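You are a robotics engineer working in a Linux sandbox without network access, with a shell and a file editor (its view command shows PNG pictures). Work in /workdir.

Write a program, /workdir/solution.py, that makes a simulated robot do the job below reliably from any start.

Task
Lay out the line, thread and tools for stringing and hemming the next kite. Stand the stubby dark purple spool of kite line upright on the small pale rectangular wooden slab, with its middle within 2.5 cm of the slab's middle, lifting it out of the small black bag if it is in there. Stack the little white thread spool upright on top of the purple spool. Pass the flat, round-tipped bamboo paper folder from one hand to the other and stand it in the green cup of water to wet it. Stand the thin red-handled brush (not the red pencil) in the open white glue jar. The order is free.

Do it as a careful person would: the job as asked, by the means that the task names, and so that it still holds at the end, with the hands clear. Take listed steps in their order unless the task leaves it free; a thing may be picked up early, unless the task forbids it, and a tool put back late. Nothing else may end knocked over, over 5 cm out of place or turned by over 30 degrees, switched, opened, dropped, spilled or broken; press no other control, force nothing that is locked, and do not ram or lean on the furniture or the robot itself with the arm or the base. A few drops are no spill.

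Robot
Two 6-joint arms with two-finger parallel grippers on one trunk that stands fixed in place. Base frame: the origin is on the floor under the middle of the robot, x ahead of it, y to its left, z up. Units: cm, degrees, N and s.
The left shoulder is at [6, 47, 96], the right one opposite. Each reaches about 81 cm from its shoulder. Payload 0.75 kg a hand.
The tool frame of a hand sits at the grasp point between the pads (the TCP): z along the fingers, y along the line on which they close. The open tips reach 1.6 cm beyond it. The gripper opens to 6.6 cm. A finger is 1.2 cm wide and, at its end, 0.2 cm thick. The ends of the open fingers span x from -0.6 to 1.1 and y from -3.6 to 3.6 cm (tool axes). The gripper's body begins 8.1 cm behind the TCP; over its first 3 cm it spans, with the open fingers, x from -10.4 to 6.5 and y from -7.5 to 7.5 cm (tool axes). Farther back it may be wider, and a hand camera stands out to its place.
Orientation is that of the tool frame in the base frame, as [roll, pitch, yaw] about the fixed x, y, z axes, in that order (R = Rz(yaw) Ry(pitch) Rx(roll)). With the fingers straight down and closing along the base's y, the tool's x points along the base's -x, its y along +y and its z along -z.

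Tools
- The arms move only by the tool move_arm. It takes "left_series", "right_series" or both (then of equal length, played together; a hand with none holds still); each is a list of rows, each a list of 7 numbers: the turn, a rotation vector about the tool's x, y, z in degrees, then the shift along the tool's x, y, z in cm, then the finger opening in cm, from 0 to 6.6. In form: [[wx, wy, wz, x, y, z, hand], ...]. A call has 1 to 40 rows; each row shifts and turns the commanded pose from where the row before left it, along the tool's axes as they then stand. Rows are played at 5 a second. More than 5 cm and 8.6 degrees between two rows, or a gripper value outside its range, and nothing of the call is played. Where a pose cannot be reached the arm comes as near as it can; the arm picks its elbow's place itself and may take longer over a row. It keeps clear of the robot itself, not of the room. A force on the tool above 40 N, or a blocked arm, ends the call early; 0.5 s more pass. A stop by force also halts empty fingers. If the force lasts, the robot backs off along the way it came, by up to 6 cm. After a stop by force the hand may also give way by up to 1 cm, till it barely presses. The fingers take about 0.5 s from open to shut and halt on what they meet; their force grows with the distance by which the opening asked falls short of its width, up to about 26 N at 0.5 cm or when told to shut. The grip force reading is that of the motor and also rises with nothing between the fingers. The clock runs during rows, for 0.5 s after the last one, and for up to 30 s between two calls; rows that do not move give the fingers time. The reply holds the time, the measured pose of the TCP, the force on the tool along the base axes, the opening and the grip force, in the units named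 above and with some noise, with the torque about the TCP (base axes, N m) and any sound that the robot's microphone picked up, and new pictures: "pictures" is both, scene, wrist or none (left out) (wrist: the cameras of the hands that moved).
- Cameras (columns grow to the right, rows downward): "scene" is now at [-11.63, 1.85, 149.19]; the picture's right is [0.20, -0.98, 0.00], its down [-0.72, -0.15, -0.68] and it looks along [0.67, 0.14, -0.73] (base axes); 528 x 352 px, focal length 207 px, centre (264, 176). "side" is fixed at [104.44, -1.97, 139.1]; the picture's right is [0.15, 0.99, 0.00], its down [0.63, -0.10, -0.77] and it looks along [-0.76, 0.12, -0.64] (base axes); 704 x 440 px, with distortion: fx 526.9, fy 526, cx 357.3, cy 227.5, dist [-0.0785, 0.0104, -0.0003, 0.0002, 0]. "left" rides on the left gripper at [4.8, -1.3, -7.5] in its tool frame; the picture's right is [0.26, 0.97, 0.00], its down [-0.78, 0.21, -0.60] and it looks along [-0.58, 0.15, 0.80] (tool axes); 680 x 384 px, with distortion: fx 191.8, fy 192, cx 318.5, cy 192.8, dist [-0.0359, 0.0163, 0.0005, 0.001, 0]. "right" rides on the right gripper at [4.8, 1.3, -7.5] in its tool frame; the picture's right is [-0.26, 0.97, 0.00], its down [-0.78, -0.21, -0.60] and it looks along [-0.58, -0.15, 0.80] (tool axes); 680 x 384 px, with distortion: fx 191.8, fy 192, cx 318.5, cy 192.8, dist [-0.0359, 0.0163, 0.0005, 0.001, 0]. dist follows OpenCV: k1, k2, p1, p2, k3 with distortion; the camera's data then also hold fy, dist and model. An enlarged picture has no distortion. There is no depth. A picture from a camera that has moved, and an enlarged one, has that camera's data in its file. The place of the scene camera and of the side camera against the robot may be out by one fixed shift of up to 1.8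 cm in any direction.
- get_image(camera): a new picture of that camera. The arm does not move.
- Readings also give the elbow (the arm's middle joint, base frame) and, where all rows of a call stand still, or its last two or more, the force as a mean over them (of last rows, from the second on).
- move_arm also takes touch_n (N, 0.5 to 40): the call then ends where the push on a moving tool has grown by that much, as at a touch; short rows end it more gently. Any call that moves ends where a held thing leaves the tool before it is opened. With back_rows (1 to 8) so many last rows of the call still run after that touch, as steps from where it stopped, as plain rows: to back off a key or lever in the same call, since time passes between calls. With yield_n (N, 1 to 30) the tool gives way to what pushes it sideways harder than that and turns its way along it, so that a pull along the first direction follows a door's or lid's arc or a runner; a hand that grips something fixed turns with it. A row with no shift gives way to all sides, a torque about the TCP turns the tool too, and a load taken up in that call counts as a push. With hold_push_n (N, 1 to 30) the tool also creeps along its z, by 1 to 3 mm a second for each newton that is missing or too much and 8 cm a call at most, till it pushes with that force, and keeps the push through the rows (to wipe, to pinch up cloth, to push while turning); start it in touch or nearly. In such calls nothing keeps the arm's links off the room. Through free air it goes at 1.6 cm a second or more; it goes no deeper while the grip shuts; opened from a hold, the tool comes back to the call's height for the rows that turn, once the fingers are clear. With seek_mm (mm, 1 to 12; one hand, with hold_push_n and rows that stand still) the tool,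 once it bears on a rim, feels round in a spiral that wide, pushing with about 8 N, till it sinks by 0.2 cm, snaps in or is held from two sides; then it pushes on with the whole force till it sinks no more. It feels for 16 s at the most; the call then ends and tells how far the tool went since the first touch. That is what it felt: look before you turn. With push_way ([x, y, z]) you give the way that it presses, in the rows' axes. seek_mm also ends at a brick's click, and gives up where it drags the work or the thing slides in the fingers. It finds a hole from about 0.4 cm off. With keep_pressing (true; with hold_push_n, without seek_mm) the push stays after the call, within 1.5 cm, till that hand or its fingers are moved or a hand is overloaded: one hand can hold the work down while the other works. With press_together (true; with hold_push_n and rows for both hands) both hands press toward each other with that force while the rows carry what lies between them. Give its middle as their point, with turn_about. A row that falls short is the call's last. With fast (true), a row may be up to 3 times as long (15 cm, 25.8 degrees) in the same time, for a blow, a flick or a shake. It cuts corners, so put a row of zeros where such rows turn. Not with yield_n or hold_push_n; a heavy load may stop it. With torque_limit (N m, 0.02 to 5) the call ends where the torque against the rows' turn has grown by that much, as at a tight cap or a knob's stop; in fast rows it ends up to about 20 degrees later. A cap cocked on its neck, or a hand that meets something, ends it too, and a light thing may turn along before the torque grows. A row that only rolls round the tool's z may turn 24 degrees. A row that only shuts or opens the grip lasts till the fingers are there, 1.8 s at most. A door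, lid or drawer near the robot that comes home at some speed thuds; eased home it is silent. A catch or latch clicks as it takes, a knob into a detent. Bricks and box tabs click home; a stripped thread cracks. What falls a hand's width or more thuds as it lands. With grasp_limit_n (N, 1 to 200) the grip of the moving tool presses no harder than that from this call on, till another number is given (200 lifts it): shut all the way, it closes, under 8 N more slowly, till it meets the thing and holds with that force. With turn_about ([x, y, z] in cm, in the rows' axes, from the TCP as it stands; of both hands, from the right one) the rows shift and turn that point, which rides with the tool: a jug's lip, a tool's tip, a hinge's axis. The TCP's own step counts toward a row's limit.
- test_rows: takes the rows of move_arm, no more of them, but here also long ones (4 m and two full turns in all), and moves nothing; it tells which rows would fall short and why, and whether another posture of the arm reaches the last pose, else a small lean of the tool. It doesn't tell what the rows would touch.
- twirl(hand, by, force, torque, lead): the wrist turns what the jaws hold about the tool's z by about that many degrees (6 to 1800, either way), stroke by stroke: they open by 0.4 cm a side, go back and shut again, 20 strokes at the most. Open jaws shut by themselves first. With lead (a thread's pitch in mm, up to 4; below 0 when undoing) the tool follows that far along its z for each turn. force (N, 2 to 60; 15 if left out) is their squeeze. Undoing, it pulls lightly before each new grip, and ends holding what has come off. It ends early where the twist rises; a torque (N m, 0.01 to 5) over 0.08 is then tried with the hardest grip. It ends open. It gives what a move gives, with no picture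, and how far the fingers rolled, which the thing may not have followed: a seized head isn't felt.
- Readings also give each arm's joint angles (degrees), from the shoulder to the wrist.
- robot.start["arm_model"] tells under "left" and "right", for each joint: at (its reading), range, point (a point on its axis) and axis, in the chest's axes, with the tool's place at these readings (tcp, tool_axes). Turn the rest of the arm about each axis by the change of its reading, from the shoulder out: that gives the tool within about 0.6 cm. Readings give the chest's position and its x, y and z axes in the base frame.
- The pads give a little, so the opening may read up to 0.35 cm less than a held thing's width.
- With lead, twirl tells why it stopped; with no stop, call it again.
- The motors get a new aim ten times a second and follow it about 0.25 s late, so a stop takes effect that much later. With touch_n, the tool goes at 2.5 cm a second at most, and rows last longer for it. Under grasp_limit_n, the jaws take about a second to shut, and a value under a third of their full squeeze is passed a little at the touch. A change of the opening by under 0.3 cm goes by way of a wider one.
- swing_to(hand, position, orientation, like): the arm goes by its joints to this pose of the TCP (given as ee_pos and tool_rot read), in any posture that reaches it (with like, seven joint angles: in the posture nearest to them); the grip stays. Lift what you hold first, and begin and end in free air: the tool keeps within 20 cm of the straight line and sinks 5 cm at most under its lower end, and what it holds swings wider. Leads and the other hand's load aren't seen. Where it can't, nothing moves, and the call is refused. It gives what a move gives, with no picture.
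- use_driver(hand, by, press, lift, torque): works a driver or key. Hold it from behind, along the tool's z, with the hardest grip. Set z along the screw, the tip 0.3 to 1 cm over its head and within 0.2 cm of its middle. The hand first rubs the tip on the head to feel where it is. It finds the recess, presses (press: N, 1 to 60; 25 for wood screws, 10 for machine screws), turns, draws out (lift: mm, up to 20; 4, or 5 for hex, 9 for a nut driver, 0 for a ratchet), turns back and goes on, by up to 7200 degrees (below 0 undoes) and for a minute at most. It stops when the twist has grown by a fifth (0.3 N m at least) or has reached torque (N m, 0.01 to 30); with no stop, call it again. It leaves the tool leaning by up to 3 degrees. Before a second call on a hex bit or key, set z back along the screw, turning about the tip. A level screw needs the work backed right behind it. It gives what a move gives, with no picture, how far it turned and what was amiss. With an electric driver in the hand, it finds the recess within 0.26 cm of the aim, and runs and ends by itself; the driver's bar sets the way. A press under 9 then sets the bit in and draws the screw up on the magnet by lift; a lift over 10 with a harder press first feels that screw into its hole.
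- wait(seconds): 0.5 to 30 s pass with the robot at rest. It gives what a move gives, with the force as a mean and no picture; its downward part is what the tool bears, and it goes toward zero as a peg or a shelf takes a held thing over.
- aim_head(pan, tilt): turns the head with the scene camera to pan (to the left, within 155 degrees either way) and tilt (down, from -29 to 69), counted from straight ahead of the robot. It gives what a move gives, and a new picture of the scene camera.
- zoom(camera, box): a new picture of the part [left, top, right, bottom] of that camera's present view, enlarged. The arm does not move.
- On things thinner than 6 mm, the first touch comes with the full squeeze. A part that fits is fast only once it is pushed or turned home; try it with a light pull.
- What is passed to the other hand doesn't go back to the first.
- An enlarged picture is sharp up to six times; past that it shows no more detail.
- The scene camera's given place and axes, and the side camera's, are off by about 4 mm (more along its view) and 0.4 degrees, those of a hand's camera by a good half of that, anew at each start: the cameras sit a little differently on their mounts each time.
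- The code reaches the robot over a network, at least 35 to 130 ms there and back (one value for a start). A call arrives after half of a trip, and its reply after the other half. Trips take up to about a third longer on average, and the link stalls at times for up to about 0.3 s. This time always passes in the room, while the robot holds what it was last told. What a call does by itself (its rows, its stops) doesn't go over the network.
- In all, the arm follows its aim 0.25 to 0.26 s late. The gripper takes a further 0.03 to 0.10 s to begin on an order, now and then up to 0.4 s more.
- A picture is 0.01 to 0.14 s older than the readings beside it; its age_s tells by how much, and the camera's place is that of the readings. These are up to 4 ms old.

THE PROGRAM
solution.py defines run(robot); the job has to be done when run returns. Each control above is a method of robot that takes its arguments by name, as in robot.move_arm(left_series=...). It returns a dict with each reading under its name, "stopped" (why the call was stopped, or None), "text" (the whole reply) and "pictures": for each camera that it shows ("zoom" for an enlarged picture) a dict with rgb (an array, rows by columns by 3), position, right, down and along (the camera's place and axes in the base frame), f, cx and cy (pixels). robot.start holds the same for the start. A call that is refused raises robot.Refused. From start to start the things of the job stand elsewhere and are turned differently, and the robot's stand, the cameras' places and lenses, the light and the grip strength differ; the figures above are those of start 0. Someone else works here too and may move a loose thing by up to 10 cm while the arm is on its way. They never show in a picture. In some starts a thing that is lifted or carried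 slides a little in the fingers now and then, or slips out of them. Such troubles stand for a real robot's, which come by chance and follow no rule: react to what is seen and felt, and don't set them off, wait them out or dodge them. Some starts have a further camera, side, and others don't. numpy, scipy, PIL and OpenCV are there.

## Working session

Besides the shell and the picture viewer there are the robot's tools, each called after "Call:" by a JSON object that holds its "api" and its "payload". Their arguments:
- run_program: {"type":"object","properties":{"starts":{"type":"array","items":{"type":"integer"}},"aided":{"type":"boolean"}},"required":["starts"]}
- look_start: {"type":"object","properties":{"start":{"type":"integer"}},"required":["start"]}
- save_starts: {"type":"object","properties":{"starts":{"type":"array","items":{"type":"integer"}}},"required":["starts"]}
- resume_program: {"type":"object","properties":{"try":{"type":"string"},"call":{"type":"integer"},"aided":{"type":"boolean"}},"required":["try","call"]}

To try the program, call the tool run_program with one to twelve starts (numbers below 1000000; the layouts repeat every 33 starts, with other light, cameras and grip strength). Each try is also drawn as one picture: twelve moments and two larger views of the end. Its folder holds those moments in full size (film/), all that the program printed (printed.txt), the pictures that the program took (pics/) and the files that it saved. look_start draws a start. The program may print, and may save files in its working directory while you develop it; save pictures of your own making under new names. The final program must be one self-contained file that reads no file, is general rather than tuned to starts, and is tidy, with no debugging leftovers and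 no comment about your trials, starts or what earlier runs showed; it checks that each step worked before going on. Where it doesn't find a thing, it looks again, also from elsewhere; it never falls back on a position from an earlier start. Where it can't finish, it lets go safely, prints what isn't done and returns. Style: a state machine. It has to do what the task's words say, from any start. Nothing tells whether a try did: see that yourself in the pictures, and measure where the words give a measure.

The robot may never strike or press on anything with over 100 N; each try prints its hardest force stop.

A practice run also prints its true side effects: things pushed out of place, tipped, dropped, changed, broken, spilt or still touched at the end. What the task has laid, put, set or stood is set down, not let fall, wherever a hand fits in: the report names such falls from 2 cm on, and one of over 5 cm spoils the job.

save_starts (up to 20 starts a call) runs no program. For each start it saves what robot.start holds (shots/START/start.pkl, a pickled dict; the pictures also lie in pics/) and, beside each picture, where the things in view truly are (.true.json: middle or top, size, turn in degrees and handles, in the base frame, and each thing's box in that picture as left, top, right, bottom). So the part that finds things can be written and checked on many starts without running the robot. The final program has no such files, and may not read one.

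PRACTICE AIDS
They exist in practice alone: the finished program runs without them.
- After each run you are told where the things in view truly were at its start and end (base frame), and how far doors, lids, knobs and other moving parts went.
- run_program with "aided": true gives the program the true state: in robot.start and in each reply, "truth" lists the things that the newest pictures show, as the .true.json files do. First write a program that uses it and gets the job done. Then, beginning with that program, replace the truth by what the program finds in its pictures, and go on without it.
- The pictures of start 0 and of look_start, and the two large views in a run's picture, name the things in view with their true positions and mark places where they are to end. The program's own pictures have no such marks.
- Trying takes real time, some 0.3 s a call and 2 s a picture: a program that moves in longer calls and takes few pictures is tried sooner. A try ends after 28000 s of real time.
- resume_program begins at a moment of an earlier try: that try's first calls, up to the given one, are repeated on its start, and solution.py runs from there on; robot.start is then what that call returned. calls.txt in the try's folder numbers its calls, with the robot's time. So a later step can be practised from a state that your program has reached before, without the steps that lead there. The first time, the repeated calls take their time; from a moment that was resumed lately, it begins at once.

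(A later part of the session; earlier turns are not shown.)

Call:
{"api": "run_program", "payload": {"starts": [500011,500012,500013,500014,500015,500016,500017,500018,500019,500020]}}

```text
start 500011: the program ran to its end; ended at 235 s after 152 calls; force stops 0; side effects: none; picture: runs/043_start500011/film.png
truly, at the start (base frame, cm): line spool middle [46.5, -22.7, 73.8], turned 180.0 degrees; dye sample board middle [27.2, -8.5, 72.2], turned 40.0 degrees; thread spool middle [25.9, 4.9, 73.9], turned 51.0 degrees; bamboo paper folder middle [36.2, -24.6, 72.1], turned -32.0 degrees; rinse cup middle [30.9, 32.3, 76.1], turned 46.0 degrees; glue brush middle [28.1, 12.2, 72.1], turned 163.0 degrees; glue jar middle [46.9, 6.1, 76.4], turned 11.0 degrees; small open bag middle [47.1, -23.2, 73.4]; paper offcut middle [48.5, -15.8, 72.0], its own corners [[44.9, -14.4, 71.8], [46.0, -17.0, 71.8], [49.4, -17.3, 72.1], [51.8, -14.5, 71.8]], 100% lying open; paper offcut middle [52.3, -13.5, 72.0], its own corners [[50.2, -12.7, 71.9], [50.7, -13.7, 71.9], [54.5, -15.0, 71.8], [53.1, -12.8, 71.8]], 100% lying open; paper offcut middle [49.0, -8.7, 72.0], its own corners [[46.8, -4.8, 71.8], [47.8, -10.0, 72.2], [50.7, -13.0, 71.8], [49.9, -2.6, 71.8]], 100% lying open; paper offcut middle [54.7, -11.4, 72.0], its own corners [[54.2, -8.9, 71.8], [53.3, -13.0, 71.8], [55.8, -12.3, 72.0], [55.9, -10.3, 71.8]], 100% lying open; paper offcut middle [52.2, -5.3, 71.9], its own corners [[50.0, -2.3, 71.8], [46.9, -4.6, 71.8], [55.8, -8.6, 71.8], [55.5, -5.3, 71.8]], 100% lying open; paper offcut middle [55.2, -2.0, 71.9], its own corners [[53.2, -0.7, 72.3], [53.5, -4.4, 71.9], [56.7, -5.5, 71.8], [56.8, 0.4, 71.8]], 100% lying open; paper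 strip middle [68.3, -30.0, 72.0], its own corners [[59.8, -28.2, 72.0], [60.1, -30.7, 72.0], [77.0, -31.1, 72.0], [76.3, -29.0, 72.0]], 100% lying open
truly, at the end (base frame, cm): line spool middle [27.1, -8.4, 74.7], turned -161.0 degrees; dye sample board middle [27.2, -8.5, 72.2], turned 40.0 degrees; thread spool middle [27.0, -8.4, 78.8], turned -156.0 degrees; bamboo paper folder middle [31.7, 30.7, 78.6], turned 115.0 degrees; rinse cup middle [30.9, 32.3, 76.1], turned 46.0 degrees; glue brush middle [46.1, 4.4, 80.6], turned 67.0 degrees; glue jar middle [46.9, 6.1, 76.4], turned 11.0 degrees; small open bag middle [47.1, -23.2, 73.4]; paper offcut middle [48.5, -15.8, 72.0], its own corners [[44.9, -14.4, 71.8], [46.0, -17.0, 71.8], [49.4, -17.3, 72.1], [51.8, -14.5, 71.8]], 100% lying open; paper offcut middle [52.3, -13.5, 72.0], its own corners [[50.2, -12.7, 71.9], [50.7, -13.7, 71.9], [54.5, -15.0, 71.8], [53.1, -12.8, 71.8]], 100% lying open; paper strip middle [68.3, -30.0, 72.0], its own corners [[59.8, -28.2, 72.0], [60.1, -30.7, 72.0], [77.0, -31.1, 72.0], [76.3, -29.0, 72.0]], 100% lying open; paper offcut middle [54.7, -11.4, 72.0], its own corners [[54.2, -8.9, 71.8], [53.3, -13.0, 71.8], [55.8, -12.3, 72.0], [55.9, -10.3, 71.8]], 100% lying open; paper offcut middle [49.0, -8.7, 72.0], its own corners [[46.8, -4.8, 71.8], [47.8, -10.0, 72.2], [50.7, -13.0, 71.8], [49.9, -2.6, 71.8]], 100% lying open; paper offcut middle [52.2, -5.3, 71.9], its own corners [[50.0, -2.3, 71.8], [46.9, -4.6, 71.8], [55.8, -8.6, 71.8], [55.5, -5.3, 71.8]], 100% lying open
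All done.

start 500012: the program ran to its end; ended at 205 s after 152 calls; force stops 0; side effects: none; picture: runs/043_start500012/film.png
truly, at the start (base frame, cm): line spool middle [48.6, -19.8, 73.8], turned -155.0 degrees; dye sample board middle [36.0, -2.0, 72.2], turned 0.0 degrees; thread spool middle [25.9, -1.8, 73.9], turned 148.0 degrees; bamboo paper folder middle [31.3, -16.4, 72.1], turned -145.0 degrees; rinse cup middle [24.1, 35.7, 76.1], turned 56.0 degrees; glue brush middle [32.1, 12.2, 72.1], turned -26.0 degrees; glue jar middle [49.5, 10.4, 76.4], turned -103.0 degrees; paper offcut middle [55.2, 3.0, 71.9], its own corners [[53.2, 4.3, 72.3], [53.5, 0.6, 71.9], [56.7, -0.5, 71.8], [56.8, 5.5, 71.8]], 100% lying open; paper offcut middle [52.2, -0.3, 71.9], its own corners [[50.0, 2.7, 71.8], [46.9, 0.5, 71.8], [55.8, -3.6, 71.8], [55.5, -0.3, 71.8]], 100% lying open; paper offcut middle [49.0, -3.7, 72.0], its own corners [[46.8, 0.2, 71.8], [47.8, -5.0, 72.2], [50.7, -8.0, 71.8], [49.9, 2.4, 71.8]], 100% lying open; small open bag middle [50.4, -18.0, 73.4]; paper offcut middle [48.5, -10.8, 72.0], its own corners [[44.9, -9.4, 71.8], [46.0, -12.0, 71.8], [49.4, -12.3, 72.1], [51.8, -9.5, 71.8]], 100% lying open; paper offcut middle [52.3, -8.5, 72.0], its own corners [[50.2, -7.7, 71.9], [50.7, -8.7, 71.9], [54.5, -9.9, 71.8], [53.1, -7.8, 71.8]], 100% lying open; paper offcut middle [54.7, -6.4, 72.0], its own corners [[54.2, -3.9, 71.8], [53.3, -8.0, 71.8], [55.8, -7.3, 72.0], [55.9, -5.3, 71.8]], 100% lying open; paper scrap middle [71.3, 18.3, 72.1], its own corners [[70.0, 18.8, 72.0], [71.5, 17.0, 72.0], [72.4, 17.6, 72.0], [71.2, 19.7, 72.0]], 100% lying open
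truly, at the end (base frame, cm): line spool middle [35.7, -2.1, 74.7], turned -103.0 degrees; dye sample board middle [36.0, -2.0, 72.2], turned 0.0 degrees; thread spool middle [35.7, -2.3, 78.8], turned 67.0 degrees; bamboo paper folder middle [25.8, 35.2, 78.6], turned 163.0 degrees; rinse cup middle [24.1, 35.7, 76.1], turned 56.0 degrees; glue brush middle [48.9, 8.6, 80.6], turned 65.0 degrees; glue jar middle [49.5, 10.4, 76.4], turned -103.0 degrees; small open bag middle [50.2, -18.1, 73.4]; paper offcut middle [48.5, -10.8, 72.0], its own corners [[44.9, -9.4, 71.8], [46.0, -12.0, 71.8], [49.4, -12.3, 72.1], [51.8, -9.5, 71.8]], 100% lying open; paper strip middle [68.3, -25.0, 72.0], its own corners [[59.8, -23.2, 72.0], [60.1, -25.7, 72.0], [77.0, -26.1, 72.0], [76.3, -24.0, 72.0]], 100% lying open; paper offcut middle [52.3, -8.5, 72.0], its own corners [[50.2, -7.7, 71.9], [50.7, -8.7, 71.9], [54.5, -9.9, 71.8], [53.1, -7.8, 71.8]], 100% lying open; paper offcut middle [54.7, -6.4, 72.0], its own corners [[54.2, -3.9, 71.8], [53.3, -8.0, 71.8], [55.8, -7.3, 72.0], [55.9, -5.3, 71.8]], 100% lying open; paper offcut middle [49.0, -3.7, 72.0], its own corners [[46.8, 0.2, 71.8], [47.8, -5.0, 72.2], [50.7, -8.0, 71.8], [49.9, 2.4, 71.8]], 100% lying open
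All done.

start 500013: the program ran to its end; ended at 259 s after 174 calls; force stops 0; side effects: none; picture: runs/043_start500013/film.png
truly, at the start (base frame, cm): line spool middle [57.4, -18.2, 73.8], turned -19.0 degrees; dye sample board middle [42.2, 0.7, 72.2], turned -168.0 degrees; thread spool middle [30.3, -3.7, 73.9], turned -124.0 degrees; bamboo paper folder middle [35.8, -19.7, 72.1], turned 160.0 degrees; rinse cup middle [44.3, 32.7, 76.1], turned 93.0 degrees; glue brush middle [29.8, 24.0, 72.1], turned 62.0 degrees; glue jar middle [45.7, 16.7, 76.4], turned 20.0 degrees; paper offcut middle [54.0, -3.7, 72.0], its own corners [[51.8, 0.2, 71.8], [52.8, -5.0, 72.2], [55.7, -8.0, 71.8], [54.9, 2.4, 71.8]], 100% lying open; paper offcut middle [57.2, -0.3, 71.9], its own corners [[55.0, 2.7, 71.8], [51.9, 0.4, 71.8], [60.8, -3.6, 71.8], [60.5, -0.3, 71.8]], 100% lying open; paper offcut middle [60.2, 3.0, 71.9], its own corners [[58.2, 4.3, 72.3], [58.5, 0.6, 71.9], [61.7, -0.5, 71.8], [61.8, 5.4, 71.8]], 100% lying open
truly, at the end (base frame, cm): line spool middle [42.0, 1.0, 74.7], turned 19.0 degrees; dye sample board middle [42.2, 0.7, 72.2], turned -168.0 degrees; thread spool middle [42.1, 1.0, 78.8], turned -138.0 degrees; bamboo paper folder middle [45.1, 34.2, 79.3], turned -118.0 degrees; rinse cup middle [44.3, 32.7, 76.1], turned 93.0 degrees; glue brush middle [44.8, 15.0, 80.6], turned 67.0 degrees; glue jar middle [45.7, 16.7, 76.4], turned 20.0 degrees; small open bag middle [57.5, -17.3, 73.4]; paper offcut middle [53.5, -10.8, 72.0], its own corners [[49.9, -9.4, 71.8], [51.0, -12.0, 71.8], [54.4, -12.3, 72.1], [56.8, -9.5, 71.8]], 100% lying open; paper strip middle [73.3, -25.0, 72.0], its own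 corners [[64.8, -23.2, 72.0], [65.1, -25.7, 72.0], [82.0, -26.1, 72.0], [81.3, -24.0, 72.0]], 100% lying open
Setback: the left arm fell short: stopped in row 7 (left hand): the held thing left the tool; the commanded pose is now the measured one
All done.

start 500014: the program ran to its end; ended at 225 s after 146 calls; force stops 0; side effects: none; picture: runs/043_start500014/film.png
truly, at the start (base frame, cm): line spool middle [51.3, -29.9, 73.8], turned 164.0 degrees; dye sample board middle [50.0, -7.9, 72.2], turned -6.0 degrees; thread spool middle [37.0, -5.5, 73.9], turned -123.0 degrees; bamboo paper folder middle [30.9, -22.6, 72.1], turned -104.0 degrees; rinse cup middle [38.2, 17.7, 76.1], turned 170.0 degrees; glue brush middle [39.5, 5.3, 72.1], turned -173.0 degrees; glue jar middle [54.6, 6.6, 76.4], turned 116.0 degrees; paper offcut middle [58.5, -20.8, 72.0], its own corners [[54.9, -19.4, 71.8], [56.0, -22.0, 71.8], [59.4, -22.3, 72.1], [61.8, -19.5, 71.8]], 100% lying open; paper offcut middle [59.0, -13.7, 72.0], its own corners [[56.8, -9.8, 71.8], [57.8, -15.0, 72.2], [60.7, -18.0, 71.8], [59.9, -7.6, 71.8]], 100% lying open
truly, at the end (base frame, cm): line spool middle [49.7, -8.0, 74.7], turned -150.0 degrees; dye sample board middle [50.0, -7.9, 72.2], turned -6.0 degrees; thread spool middle [49.6, -8.1, 78.8], turned 148.0 degrees; bamboo paper folder middle [38.9, 19.2, 79.3], turned -124.0 degrees; rinse cup middle [38.2, 17.7, 76.1], turned 170.0 degrees; glue brush middle [54.8, 4.7, 80.6], turned 93.0 degrees; glue jar middle [54.6, 6.6, 76.4], turned 116.0 degrees; small open bag middle [60.5, -27.8, 73.4]; paper offcut middle [58.5, -20.8, 72.0], its own corners [[54.9, -19.4, 71.8], [56.0, -22.0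, 71.8], [59.4, -22.3, 72.1], [61.8, -19.5, 71.8]], 100% lying open; paper offcut middle [62.3, -18.5, 72.0], its own corners [[60.2, -17.7, 71.9], [60.7, -18.7, 71.9], [64.5, -20.0, 71.8], [63.1, -17.8, 71.8]], 100% lying open; paper offcut middle [59.0, -13.7, 72.0], its own corners [[56.8, -9.8, 71.8], [57.8, -15.0, 72.2], [60.7, -18.0, 71.8], [59.9, -7.6, 71.8]], 100% lying open; paper offcut middle [64.7, -16.4, 72.0], its own corners [[64.2, -13.9, 71.8], [63.3, -18.0, 71.8], [65.8, -17.3, 72.0], [65.9, -15.3, 71.8]], 100% lying open; paper offcut middle [62.2, -10.3, 71.9], its own corners [[60.0, -7.3, 71.8], [56.9, -9.6, 71.8], [65.8, -13.6, 71.8], [65.5, -10.3, 71.8]], 100% lying open
All done.

start 500015: the program ran to its end; ended at 204 s after 149 calls; force stops 0; side effects: none; picture: runs/043_start500015/film.png
truly, at the start (base frame, cm): line spool middle [57.7, -24.2, 73.8], turned 89.0 degrees; dye sample board middle [40.2, -5.8, 72.2], turned 24.0 degrees; thread spool middle [28.2, -6.7, 73.9], turned 111.0 degrees; bamboo paper folder middle [31.6, -27.7, 72.1], turned -4.0 degrees; rinse cup middle [28.6, 17.5, 76.1], turned 79.0 degrees; glue brush middle [36.2, 17.1, 72.1], turned -92.0 degrees; glue jar middle [52.8, 15.1, 76.4], turned -167.0 degrees; paper offcut middle [54.0, -8.7, 72.0], its own corners [[51.8, -4.8, 71.8], [52.8, -10.0, 72.2], [55.7, -13.0, 71.8], [54.9, -2.6, 71.8]], 100% lying open; paper offcut middle [57.2, -5.3, 71.9], its own corners [[55.0, -2.3, 71.8], [51.9, -4.6, 71.8], [60.8, -8.6, 71.8], [60.5, -5.3, 71.8]], 100% lying open; small open bag middle [55.5, -22.8, 73.4]; paper offcut middle [60.2, -2.0, 71.9], its own corners [[58.2, -0.7, 72.3], [58.5, -4.4, 71.9], [61.7, -5.5, 71.8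], [61.8, 0.4, 71.8]], 100% lying open; paper offcut middle [53.5, -15.8, 72.0], its own corners [[49.9, -14.4, 71.8], [51.0, -17.0, 71.8], [54.4, -17.3, 72.1], [56.8, -14.5, 71.8]], 100% lying open; paper offcut middle [57.3, -13.5, 72.0], its own corners [[55.2, -12.7, 71.9], [55.7, -13.7, 71.9], [59.5, -15.0, 71.8], [58.1, -12.8, 71.8]], 100% lying open; paper offcut middle [59.7, -11.4, 72.0], its own corners [[59.2, -8.9, 71.8], [58.3, -13.0, 71.8], [60.8, -12.3, 72.0], [60.9, -10.3, 71.8]], 100% lying open
truly, at the end (base frame, cm): line spool middle [40.1, -5.8, 74.7], turned 150.0 degrees; dye sample board middle [40.2, -5.8, 72.2], turned 24.0 degrees; thread spool middle [40.1, -5.9, 78.8], turned 24.0 degrees; bamboo paper folder middle [30.1, 18.6, 78.7], turned -146.0 degrees; rinse cup middle [28.6, 17.5, 76.1], turned 79.0 degrees; glue brush middle [52.0, 13.4, 80.6], turned 67.0 degrees; glue jar middle [52.8, 15.1, 76.4], turned -167.0 degrees; small open bag middle [55.6, -23.0, 73.4]; paper offcut middle [53.5, -15.8, 72.0], its own corners [[49.9, -14.4, 71.8], [51.0, -17.0, 71.8], [54.4, -17.3, 72.1], [56.8, -14.5, 71.8]], 100% lying open; paper offcut middle [57.3, -13.5, 72.0], its own corners [[55.2, -12.7, 71.9], [55.7, -13.7, 71.9], [59.5, -15.0, 71.8], [58.1, -12.8, 71.8]], 100% lying open; paper offcut middle [59.7, -11.4, 72.0], its own corners [[59.2, -8.9, 71.8], [58.3, -13.0, 71.8], [60.8, -12.3, 72.0], [60.9, -10.3, 71.8]], 100% lying open; paper offcut middle [54.0, -8.7, 72.0], its own corners [[51.8, -4.8, 71.8], [52.8, -10.0, 72.2], [55.7, -13.0, 71.8], [54.9, -2.6, 71.8]], 100% lying open; paper strip middle [73.3, -30.0, 72.0], its own corners [[64.8, -28.2, 72.0], [65.1, -30.7, 72.0], [82.0, -31.1, 72.0], [81.3, -29.0, 72.0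]], 100% lying open; paper offcut middle [57.2, -5.3, 71.9], its own corners [[55.0, -2.3, 71.8], [51.9, -4.6, 71.8], [60.8, -8.6, 71.8], [60.5, -5.3, 71.8]], 100% lying open
All done.

start 500016: the program ran to its end; ended at 267 s after 191 calls; force stops 0; side effects: none; picture: runs/043_start500016/film.png
truly, at the start (base frame, cm): line spool middle [58.4, -15.4, 73.8], turned -19.0 degrees; dye sample board middle [48.3, 2.1, 72.2], turned 12.0 degrees; thread spool middle [33.9, -7.1, 73.9], turned 176.0 degrees; bamboo paper folder middle [42.7, -18.9, 72.1], turned -135.0 degrees; rinse cup middle [43.4, 23.3, 76.1], turned 117.0 degrees; glue brush middle [33.6, 12.5, 72.1], turned -102.0 degrees; glue jar middle [57.7, 26.7, 76.4], turned 142.0 degrees; paper offcut middle [58.5, -10.8, 72.0], its own corners [[54.9, -9.4, 71.8], [56.0, -12.0, 71.8], [59.4, -12.3, 72.1], [61.8, -9.5, 71.8]], 100% lying open; small open bag middle [60.5, -17.8, 73.4]
truly, at the end (base frame, cm): line spool middle [48.2, 2.1, 74.7], turned -33.0 degrees; dye sample board middle [48.3, 2.1, 72.2], turned 12.0 degrees; thread spool middle [48.3, 2.0, 78.8], turned -178.0 degrees; bamboo paper folder middle [43.4, 25.0, 79.3], turned -94.0 degrees; rinse cup middle [43.4, 23.3, 76.1], turned 117.0 degrees; glue brush middle [58.1, 24.9, 80.6], turned 96.0 degrees; glue jar middle [57.7, 26.7, 76.4], turned 142.0 degrees; small open bag middle [58.2, -18.2, 73.4]; paper offcut middle [58.4, -10.7, 71.9], its own corners [[54.8, -9.3, 71.8], [55.9, -11.9, 71.8], [59.3, -12.2, 72.0], [61.8, -9.5, 71.8]], 100% lying open
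All done.

start 500017: the program ran to its end; ended at 218 s after 146 calls; force stops 0; side effects: none; picture: runs/043_start500017/film.png
truly, at the start (base frame, cm): line spool middle [47.6, -22.8, 73.8], turned -9.0 degrees; dye sample board middle [35.1, -2.1, 72.2], turned 101.0 degrees; thread spool middle [31.8, -15.2, 73.9], turned 3.0 degrees; bamboo paper folder middle [38.3, -23.9, 72.1], turned 113.0 degrees; rinse cup middle [37.1, 28.7, 76.1], turned -123.0 degrees; glue brush middle [31.1, 11.3, 72.1], turned 158.0 degrees; glue jar middle [53.4, 25.9, 76.4], turned -65.0 degrees; paper offcut middle [53.5, -15.8, 72.0], its own corners [[49.9, -14.4, 71.8], [51.0, -17.0, 71.8], [54.4, -17.3, 72.1], [56.8, -14.5, 71.8]], 100% lying open
truly, at the end (base frame, cm): line spool middle [34.8, -2.4, 74.7], turned 61.0 degrees; dye sample board middle [35.1, -2.1, 72.2], turned 101.0 degrees; thread spool middle [34.9, -2.4, 78.8], turned 179.0 degrees; bamboo paper folder middle [38.5, 29.9, 78.8], turned -139.0 degrees; rinse cup middle [37.1, 28.7, 76.1], turned -123.0 degrees; glue brush middle [53.6, 24.0, 80.6], turned 94.0 degrees; glue jar middle [53.4, 25.9, 76.4], turned -65.0 degrees; small open bag middle [55.5, -22.8, 73.4]; paper offcut middle [53.5, -15.8, 72.0], its own corners [[49.9, -14.4, 71.8], [51.0, -17.0, 71.8], [54.4, -17.3, 72.1], [56.8, -14.5, 71.8]], 100% lying open; paper offcut middle [57.3, -13.5, 72.0], its own corners [[55.2, -12.7, 71.9], [55.7, -13.7, 71.9], [59.5, -14.9, 71.8], [58.1, -12.8, 71.8]], 100% lying open; paper offcut middle [54.0, -8.7, 72.0], its own corners [[51.8, -4.8, 71.8], [52.8, -10.0, 72.2], [55.7, -13.0, 71.8], [54.9, -2.6, 71.8]], 100% lying open; paper offcut middle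 [59.7, -11.4, 72.0], its own corners [[59.2, -8.9, 71.8], [58.3, -13.0, 71.8], [60.8, -12.3, 72.0], [60.9, -10.3, 71.8]], 100% lying open; paper strip middle [73.3, -30.0, 72.0], its own corners [[64.8, -28.2, 72.0], [65.1, -30.7, 72.0], [82.0, -31.1, 72.0], [81.3, -29.0, 72.0]], 100% lying open; paper offcut middle [57.2, -5.3, 71.9], its own corners [[55.0, -2.3, 71.8], [51.9, -4.5, 71.8], [60.8, -8.6, 71.8], [60.5, -5.3, 71.8]], 100% lying open
All done.

start 500018: the program ran to its end; ended at 233 s after 154 calls; force stops 0; side effects: none; picture: runs/043_start500018/film.png
truly, at the start (base frame, cm): line spool middle [57.5, -20.0, 73.8], turned -80.0 degrees; dye sample board middle [41.8, -4.4, 72.2], turned 179.0 degrees; thread spool middle [31.9, 2.9, 73.9], turned 161.0 degrees; bamboo paper folder middle [42.2, -23.0, 72.1], turned -116.0 degrees; rinse cup middle [39.4, 27.7, 76.1], turned -119.0 degrees; glue brush middle [49.7, 8.5, 72.1], turned -17.0 degrees; glue jar middle [50.9, 26.1, 76.4], turned -173.0 degrees
truly, at the end (base frame, cm): line spool middle [41.8, -4.5, 74.7], turned -33.0 degrees; dye sample board middle [41.8, -4.4, 72.2], turned 179.0 degrees; thread spool middle [41.7, -4.5, 78.8], turned -157.0 degrees; bamboo paper folder middle [41.0, 28.5, 78.6], turned -152.0 degrees; rinse cup middle [39.4, 27.7, 76.1], turned -119.0 degrees; glue brush middle [51.1, 24.3, 80.5], turned 100.0 degrees; glue jar middle [50.9, 26.1, 76.4], turned -173.0 degrees; small open bag middle [55.5, -22.8, 73.4]; paper offcut middle [53.5, -15.8, 72.0], its own corners [[49.9, -14.4, 71.8], [51.0, -17.0, 71.8], [54.4, -17.3, 72.1], [56.8, -14.5, 71.8]], 100% lying open; paper offcut middle [57.3, -13.5, 72.0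], its own corners [[55.2, -12.7, 71.9], [55.7, -13.7, 71.9], [59.5, -15.0, 71.8], [58.1, -12.8, 71.8]], 100% lying open; paper offcut middle [59.7, -11.4, 72.0], its own corners [[59.2, -8.9, 71.8], [58.3, -13.0, 71.8], [60.8, -12.3, 72.0], [60.9, -10.3, 71.8]], 100% lying open; paper offcut middle [54.0, -8.7, 72.0], its own corners [[51.8, -4.8, 71.8], [52.8, -10.0, 72.2], [55.7, -13.0, 71.8], [54.9, -2.6, 71.8]], 100% lying open; paper strip middle [73.3, -30.0, 72.0], its own corners [[64.8, -28.2, 72.0], [65.1, -30.7, 72.0], [82.0, -31.1, 72.0], [81.3, -29.0, 72.0]], 100% lying open; paper offcut middle [57.2, -5.3, 71.9], its own corners [[55.0, -2.3, 71.8], [51.9, -4.6, 71.8], [60.8, -8.6, 71.8], [60.5, -5.3, 71.8]], 100% lying open
All done.

start 500019: the program ran to its end; ended at 207 s after 142 calls; force stops 0; side effects: none; picture: runs/043_start500019/film.png
truly, at the start (base frame, cm): line spool middle [49.2, -30.5, 73.8], turned 149.0 degrees; dye sample board middle [46.7, -9.9, 72.2], turned -158.0 degrees; thread spool middle [32.1, -13.9, 73.9], turned 67.0 degrees; bamboo paper folder middle [40.5, -28.3, 72.1], turned -77.0 degrees; rinse cup middle [44.3, 20.3, 76.1], turned 48.0 degrees; glue brush middle [38.2, 3.1, 72.1], turned -180.0 degrees; glue jar middle [55.8, 15.3, 76.4], turned 38.0 degrees; paper offcut middle [58.5, -20.8, 72.0], its own corners [[54.9, -19.4, 71.8], [56.0, -22.0, 71.8], [59.4, -22.3, 72.1], [61.8, -19.5, 71.8]], 100% lying open; small open bag middle [60.5, -27.8, 73.4]; paper offcut middle [59.0, -13.7, 72.0], its own corners [[56.8, -9.8, 71.8], [57.8, -15.0, 72.2], [60.7, -18.0, 71.8], [59.9, -7.6, 71.8]], 100% lying open; paper offcut middle [62.3, -18.5, 72.0], its own corners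 [[60.2, -17.7, 71.9], [60.7, -18.7, 71.9], [64.5, -20.0, 71.8], [63.1, -17.8, 71.8]], 100% lying open; paper offcut middle [62.2, -10.3, 71.9], its own corners [[60.0, -7.3, 71.8], [56.9, -9.6, 71.8], [65.8, -13.6, 71.8], [65.5, -10.3, 71.8]], 100% lying open; paper offcut middle [64.7, -16.4, 72.0], its own corners [[64.2, -13.9, 71.8], [63.3, -18.0, 71.8], [65.8, -17.3, 72.0], [65.9, -15.3, 71.8]], 100% lying open
truly, at the end (base frame, cm): line spool middle [46.6, -10.0, 74.7], turned 62.0 degrees; dye sample board middle [46.7, -9.9, 72.2], turned -158.0 degrees; thread spool middle [46.4, -10.1, 78.8], turned -39.0 degrees; bamboo paper folder middle [44.6, 22.2, 78.8], turned -99.0 degrees; rinse cup middle [44.3, 20.3, 76.1], turned 48.0 degrees; glue brush middle [56.0, 13.4, 80.6], turned 92.0 degrees; glue jar middle [55.8, 15.3, 76.4], turned 38.0 degrees; small open bag middle [60.5, -27.8, 73.4]; paper offcut middle [58.5, -20.8, 72.0], its own corners [[54.9, -19.4, 71.8], [56.0, -22.0, 71.8], [59.4, -22.3, 72.1], [61.8, -19.5, 71.8]], 100% lying open; paper offcut middle [62.3, -18.5, 72.0], its own corners [[60.2, -17.7, 71.9], [60.7, -18.7, 71.9], [64.5, -20.0, 71.8], [63.1, -17.8, 71.8]], 100% lying open; paper offcut middle [59.0, -13.7, 72.0], its own corners [[56.8, -9.8, 71.8], [57.8, -15.0, 72.2], [60.7, -18.0, 71.8], [59.9, -7.6, 71.8]], 100% lying open; paper offcut middle [64.7, -16.4, 72.0], its own corners [[64.2, -13.9, 71.8], [63.3, -18.0, 71.8], [65.8, -17.3, 72.0], [65.9, -15.3, 71.8]], 100% lying open
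All done.

start 500020: the program ran to its end; ended at 246 s after 166 calls; force stops 0; side effects: none; picture: runs/043_start500020/film.png
truly, at the start (base frame, cm): line spool middle [49.7, -28.9, 73.8], turned -5.0 degrees; dye sample board middle [38.4, -6.1, 72.2], turned 5.0 degrees; thread spool middle [25.5, -2.8, 73.9], turned -103.0 degrees; bamboo paper folder middle [37.1, -26.1, 72.1], turned 26.0 degrees; rinse cup middle [36.1, 32.6, 76.1], turned 75.0 degrees; glue brush middle [41.5, 6.9, 72.1], turned 176.0 degrees; glue jar middle [50.6, 17.6, 76.4], turned 22.0 degrees; paper offcut middle [53.5, -15.8, 72.0], its own corners [[49.9, -14.4, 71.8], [51.0, -17.0, 71.8], [54.4, -17.3, 72.1], [56.8, -14.5, 71.8]], 100% lying open; small open bag middle [55.7, -22.7, 73.4]; paper offcut middle [54.0, -8.7, 72.0], its own corners [[51.8, -4.8, 71.8], [52.8, -10.0, 72.2], [55.7, -13.0, 71.8], [54.9, -2.6, 71.8]], 100% lying open; paper offcut middle [57.3, -13.5, 72.0], its own corners [[55.2, -12.7, 71.9], [55.7, -13.7, 71.9], [59.5, -14.9, 71.8], [58.1, -12.8, 71.8]], 100% lying open; paper offcut middle [59.7, -11.4, 72.0], its own corners [[59.2, -8.9, 71.8], [58.3, -13.0, 71.8], [60.8, -12.3, 72.0], [60.9, -10.3, 71.8]], 100% lying open; paper offcut middle [57.2, -5.3, 71.9], its own corners [[55.0, -2.3, 71.8], [51.9, -4.5, 71.8], [60.8, -8.6, 71.8], [60.5, -5.3, 71.8]], 100% lying open; paper offcut middle [60.2, -2.0, 71.9], its own corners [[58.2, -0.7, 72.3], [58.5, -4.4, 71.9], [61.7, -5.5, 71.8], [61.8, 0.5, 71.8]], 100% lying open
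truly, at the end (base frame, cm): line spool middle [38.5, -5.7, 74.7], turned -140.0 degrees; dye sample board middle [38.4, -6.1, 72.2], turned 4.0 degrees; thread spool middle [38.2, -5.6, 78.8], turned 170.0 degrees; bamboo paper folder middle [37.0, 31.2, 79.3], turned 120.0 degrees; rinse cup middle [36.1, 32.6, 76.1], turned 75.0 degrees; glue brush middle [50.1, 15.8, 80.6], turned 64.0 degrees; glue jar middle [50.6, 17.6, 76.4], turned 22.0 degrees; small open bag middle [55.7, -22.7, 73.4]; paper offcut middle [53.5, -15.8, 72.0], its own corners [[49.9, -14.4, 71.8], [51.0, -17.0, 71.8], [54.4, -17.3, 72.1], [56.8, -14.5, 71.8]], 100% lying open; paper offcut middle [57.3, -13.5, 72.0], its own corners [[55.2, -12.7, 71.9], [55.7, -13.7, 71.9], [59.5, -14.9, 71.8], [58.1, -12.8, 71.8]], 100% lying open; paper offcut middle [59.7, -11.4, 72.0], its own corners [[59.2, -8.9, 71.8], [58.3, -13.0, 71.8], [60.8, -12.3, 72.0], [60.9, -10.3, 71.8]], 100% lying open; paper offcut middle [54.0, -8.7, 72.0], its own corners [[51.8, -4.8, 71.8], [52.8, -10.0, 72.2], [55.7, -13.0, 71.8], [54.9, -2.6, 71.8]], 100% lying open; paper strip middle [73.3, -30.0, 72.0], its own corners [[64.8, -28.2, 72.0], [65.1, -30.7, 72.0], [82.0, -31.1, 72.0], [81.3, -29.0, 72.0]], 100% lying open; paper offcut middle [57.2, -5.3, 71.9], its own corners [[55.0, -2.3, 71.8], [51.9, -4.5, 71.8], [60.8, -8.6, 71.8], [60.5, -5.3, 71.8]], 100% lying open
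Setback: the left arm fell short: stopped in row 9 (left hand): the held thing left the tool; the commanded pose is now the measured one
All done.
```

View /workdir/runs/043_start500013/film.png

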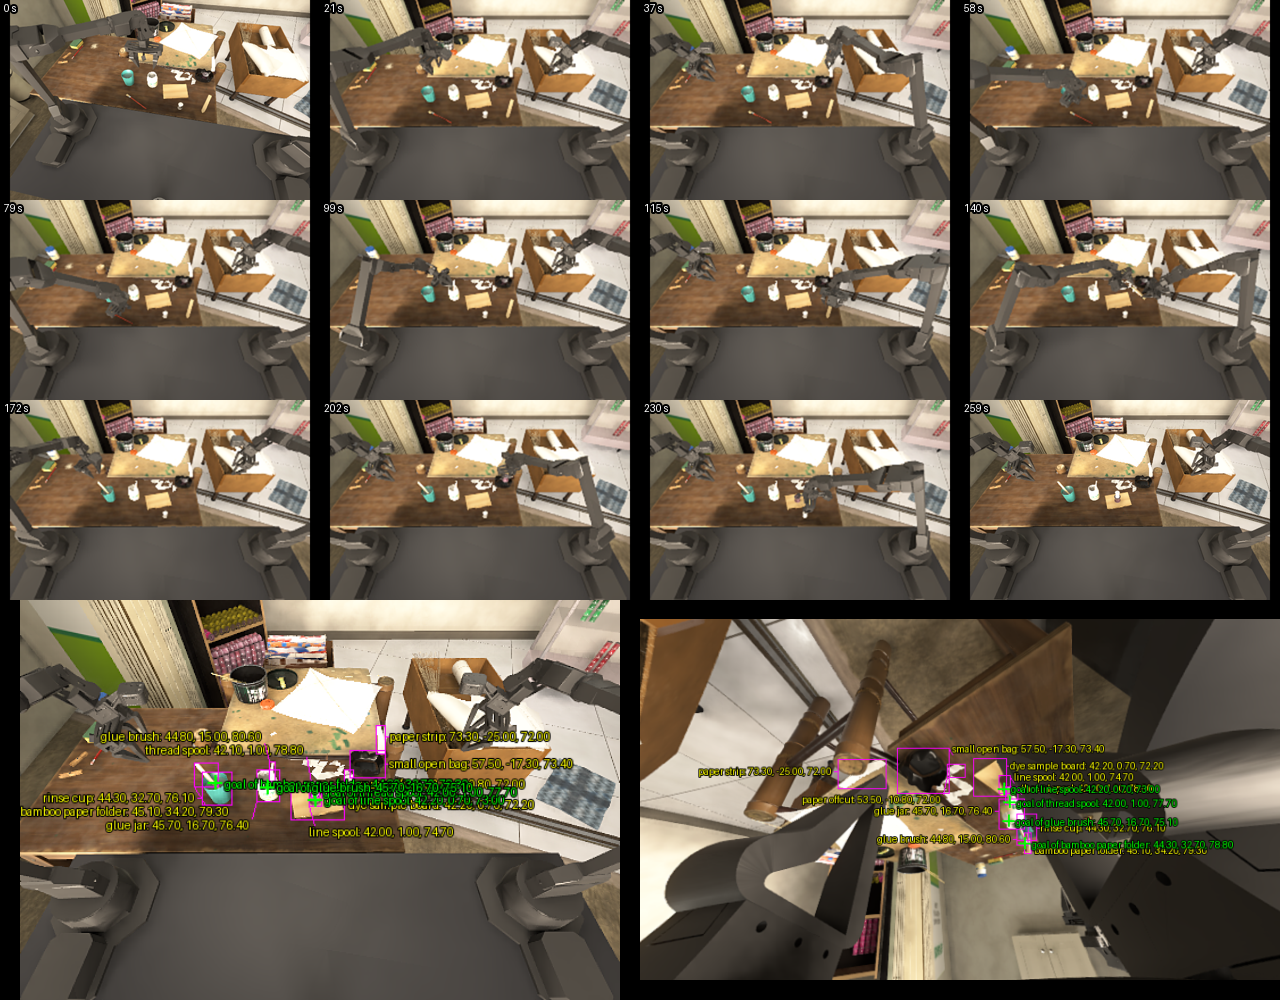

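View /workdir/runs/043_start500020/film.png

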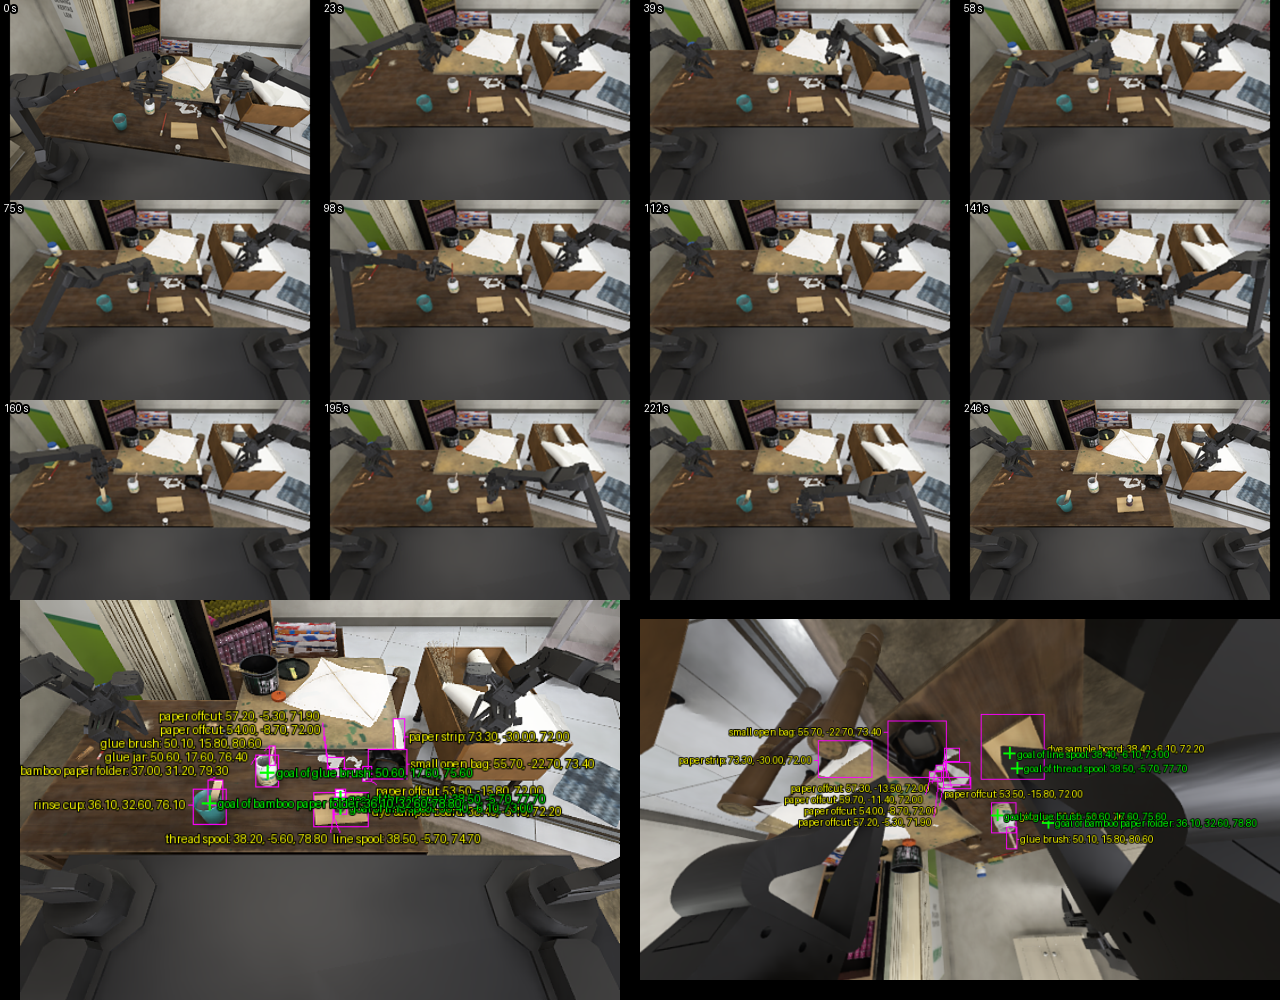

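```bash
cd /workdir && for s in 500013 500020; do echo == $s; grep -n -i -B3 -A2 "left the tool" runs/043_start$s/calls.txt | cut -c1-220; cat runs/043_start$s/printed.txt; done; head -30 runs/043_start500013/calls.txt | cut -c1-160
```

```text
== 500013
Setback: the left arm fell short: stopped in row 7 (left hand): the held thing left the tool; the commanded pose is now the measured one
All done.
== 500020
Setback: the left arm fell short: stopped in row 9 (left hand): the held thing left the tool; the commanded pose is now the measured one
All done.
1 2.6 s swing_to
2 4.4 s swing_to
3 5.6 s aim_head
4 5.8 s zoom
5 5.9 s zoom
6 6.1 s zoom
7 6.2 s zoom
8 10.5 s get_image
9 10.8 s get_image
10 11.0 s get_image
11 11.3 s get_image
12 11.6 s zoom
13 11.7 s zoom
14 11.9 s zoom
15 12.0 s zoom
16 20.9 s move_arm
17 21.1 s get_image
18 25.7 s move_arm
19 25.9 s get_image
20 30.1 s move_arm
21 34.0 s move_arm
22 34.1 s get_image
23 37.3 s move_arm
24 37.5 s get_image
25 41.6 s move_arm
26 47.5 s move_arm
27 47.6 s get_image
28 47.8 s zoom
29 50.1 s move_arm
30 50.2 s get_image
```

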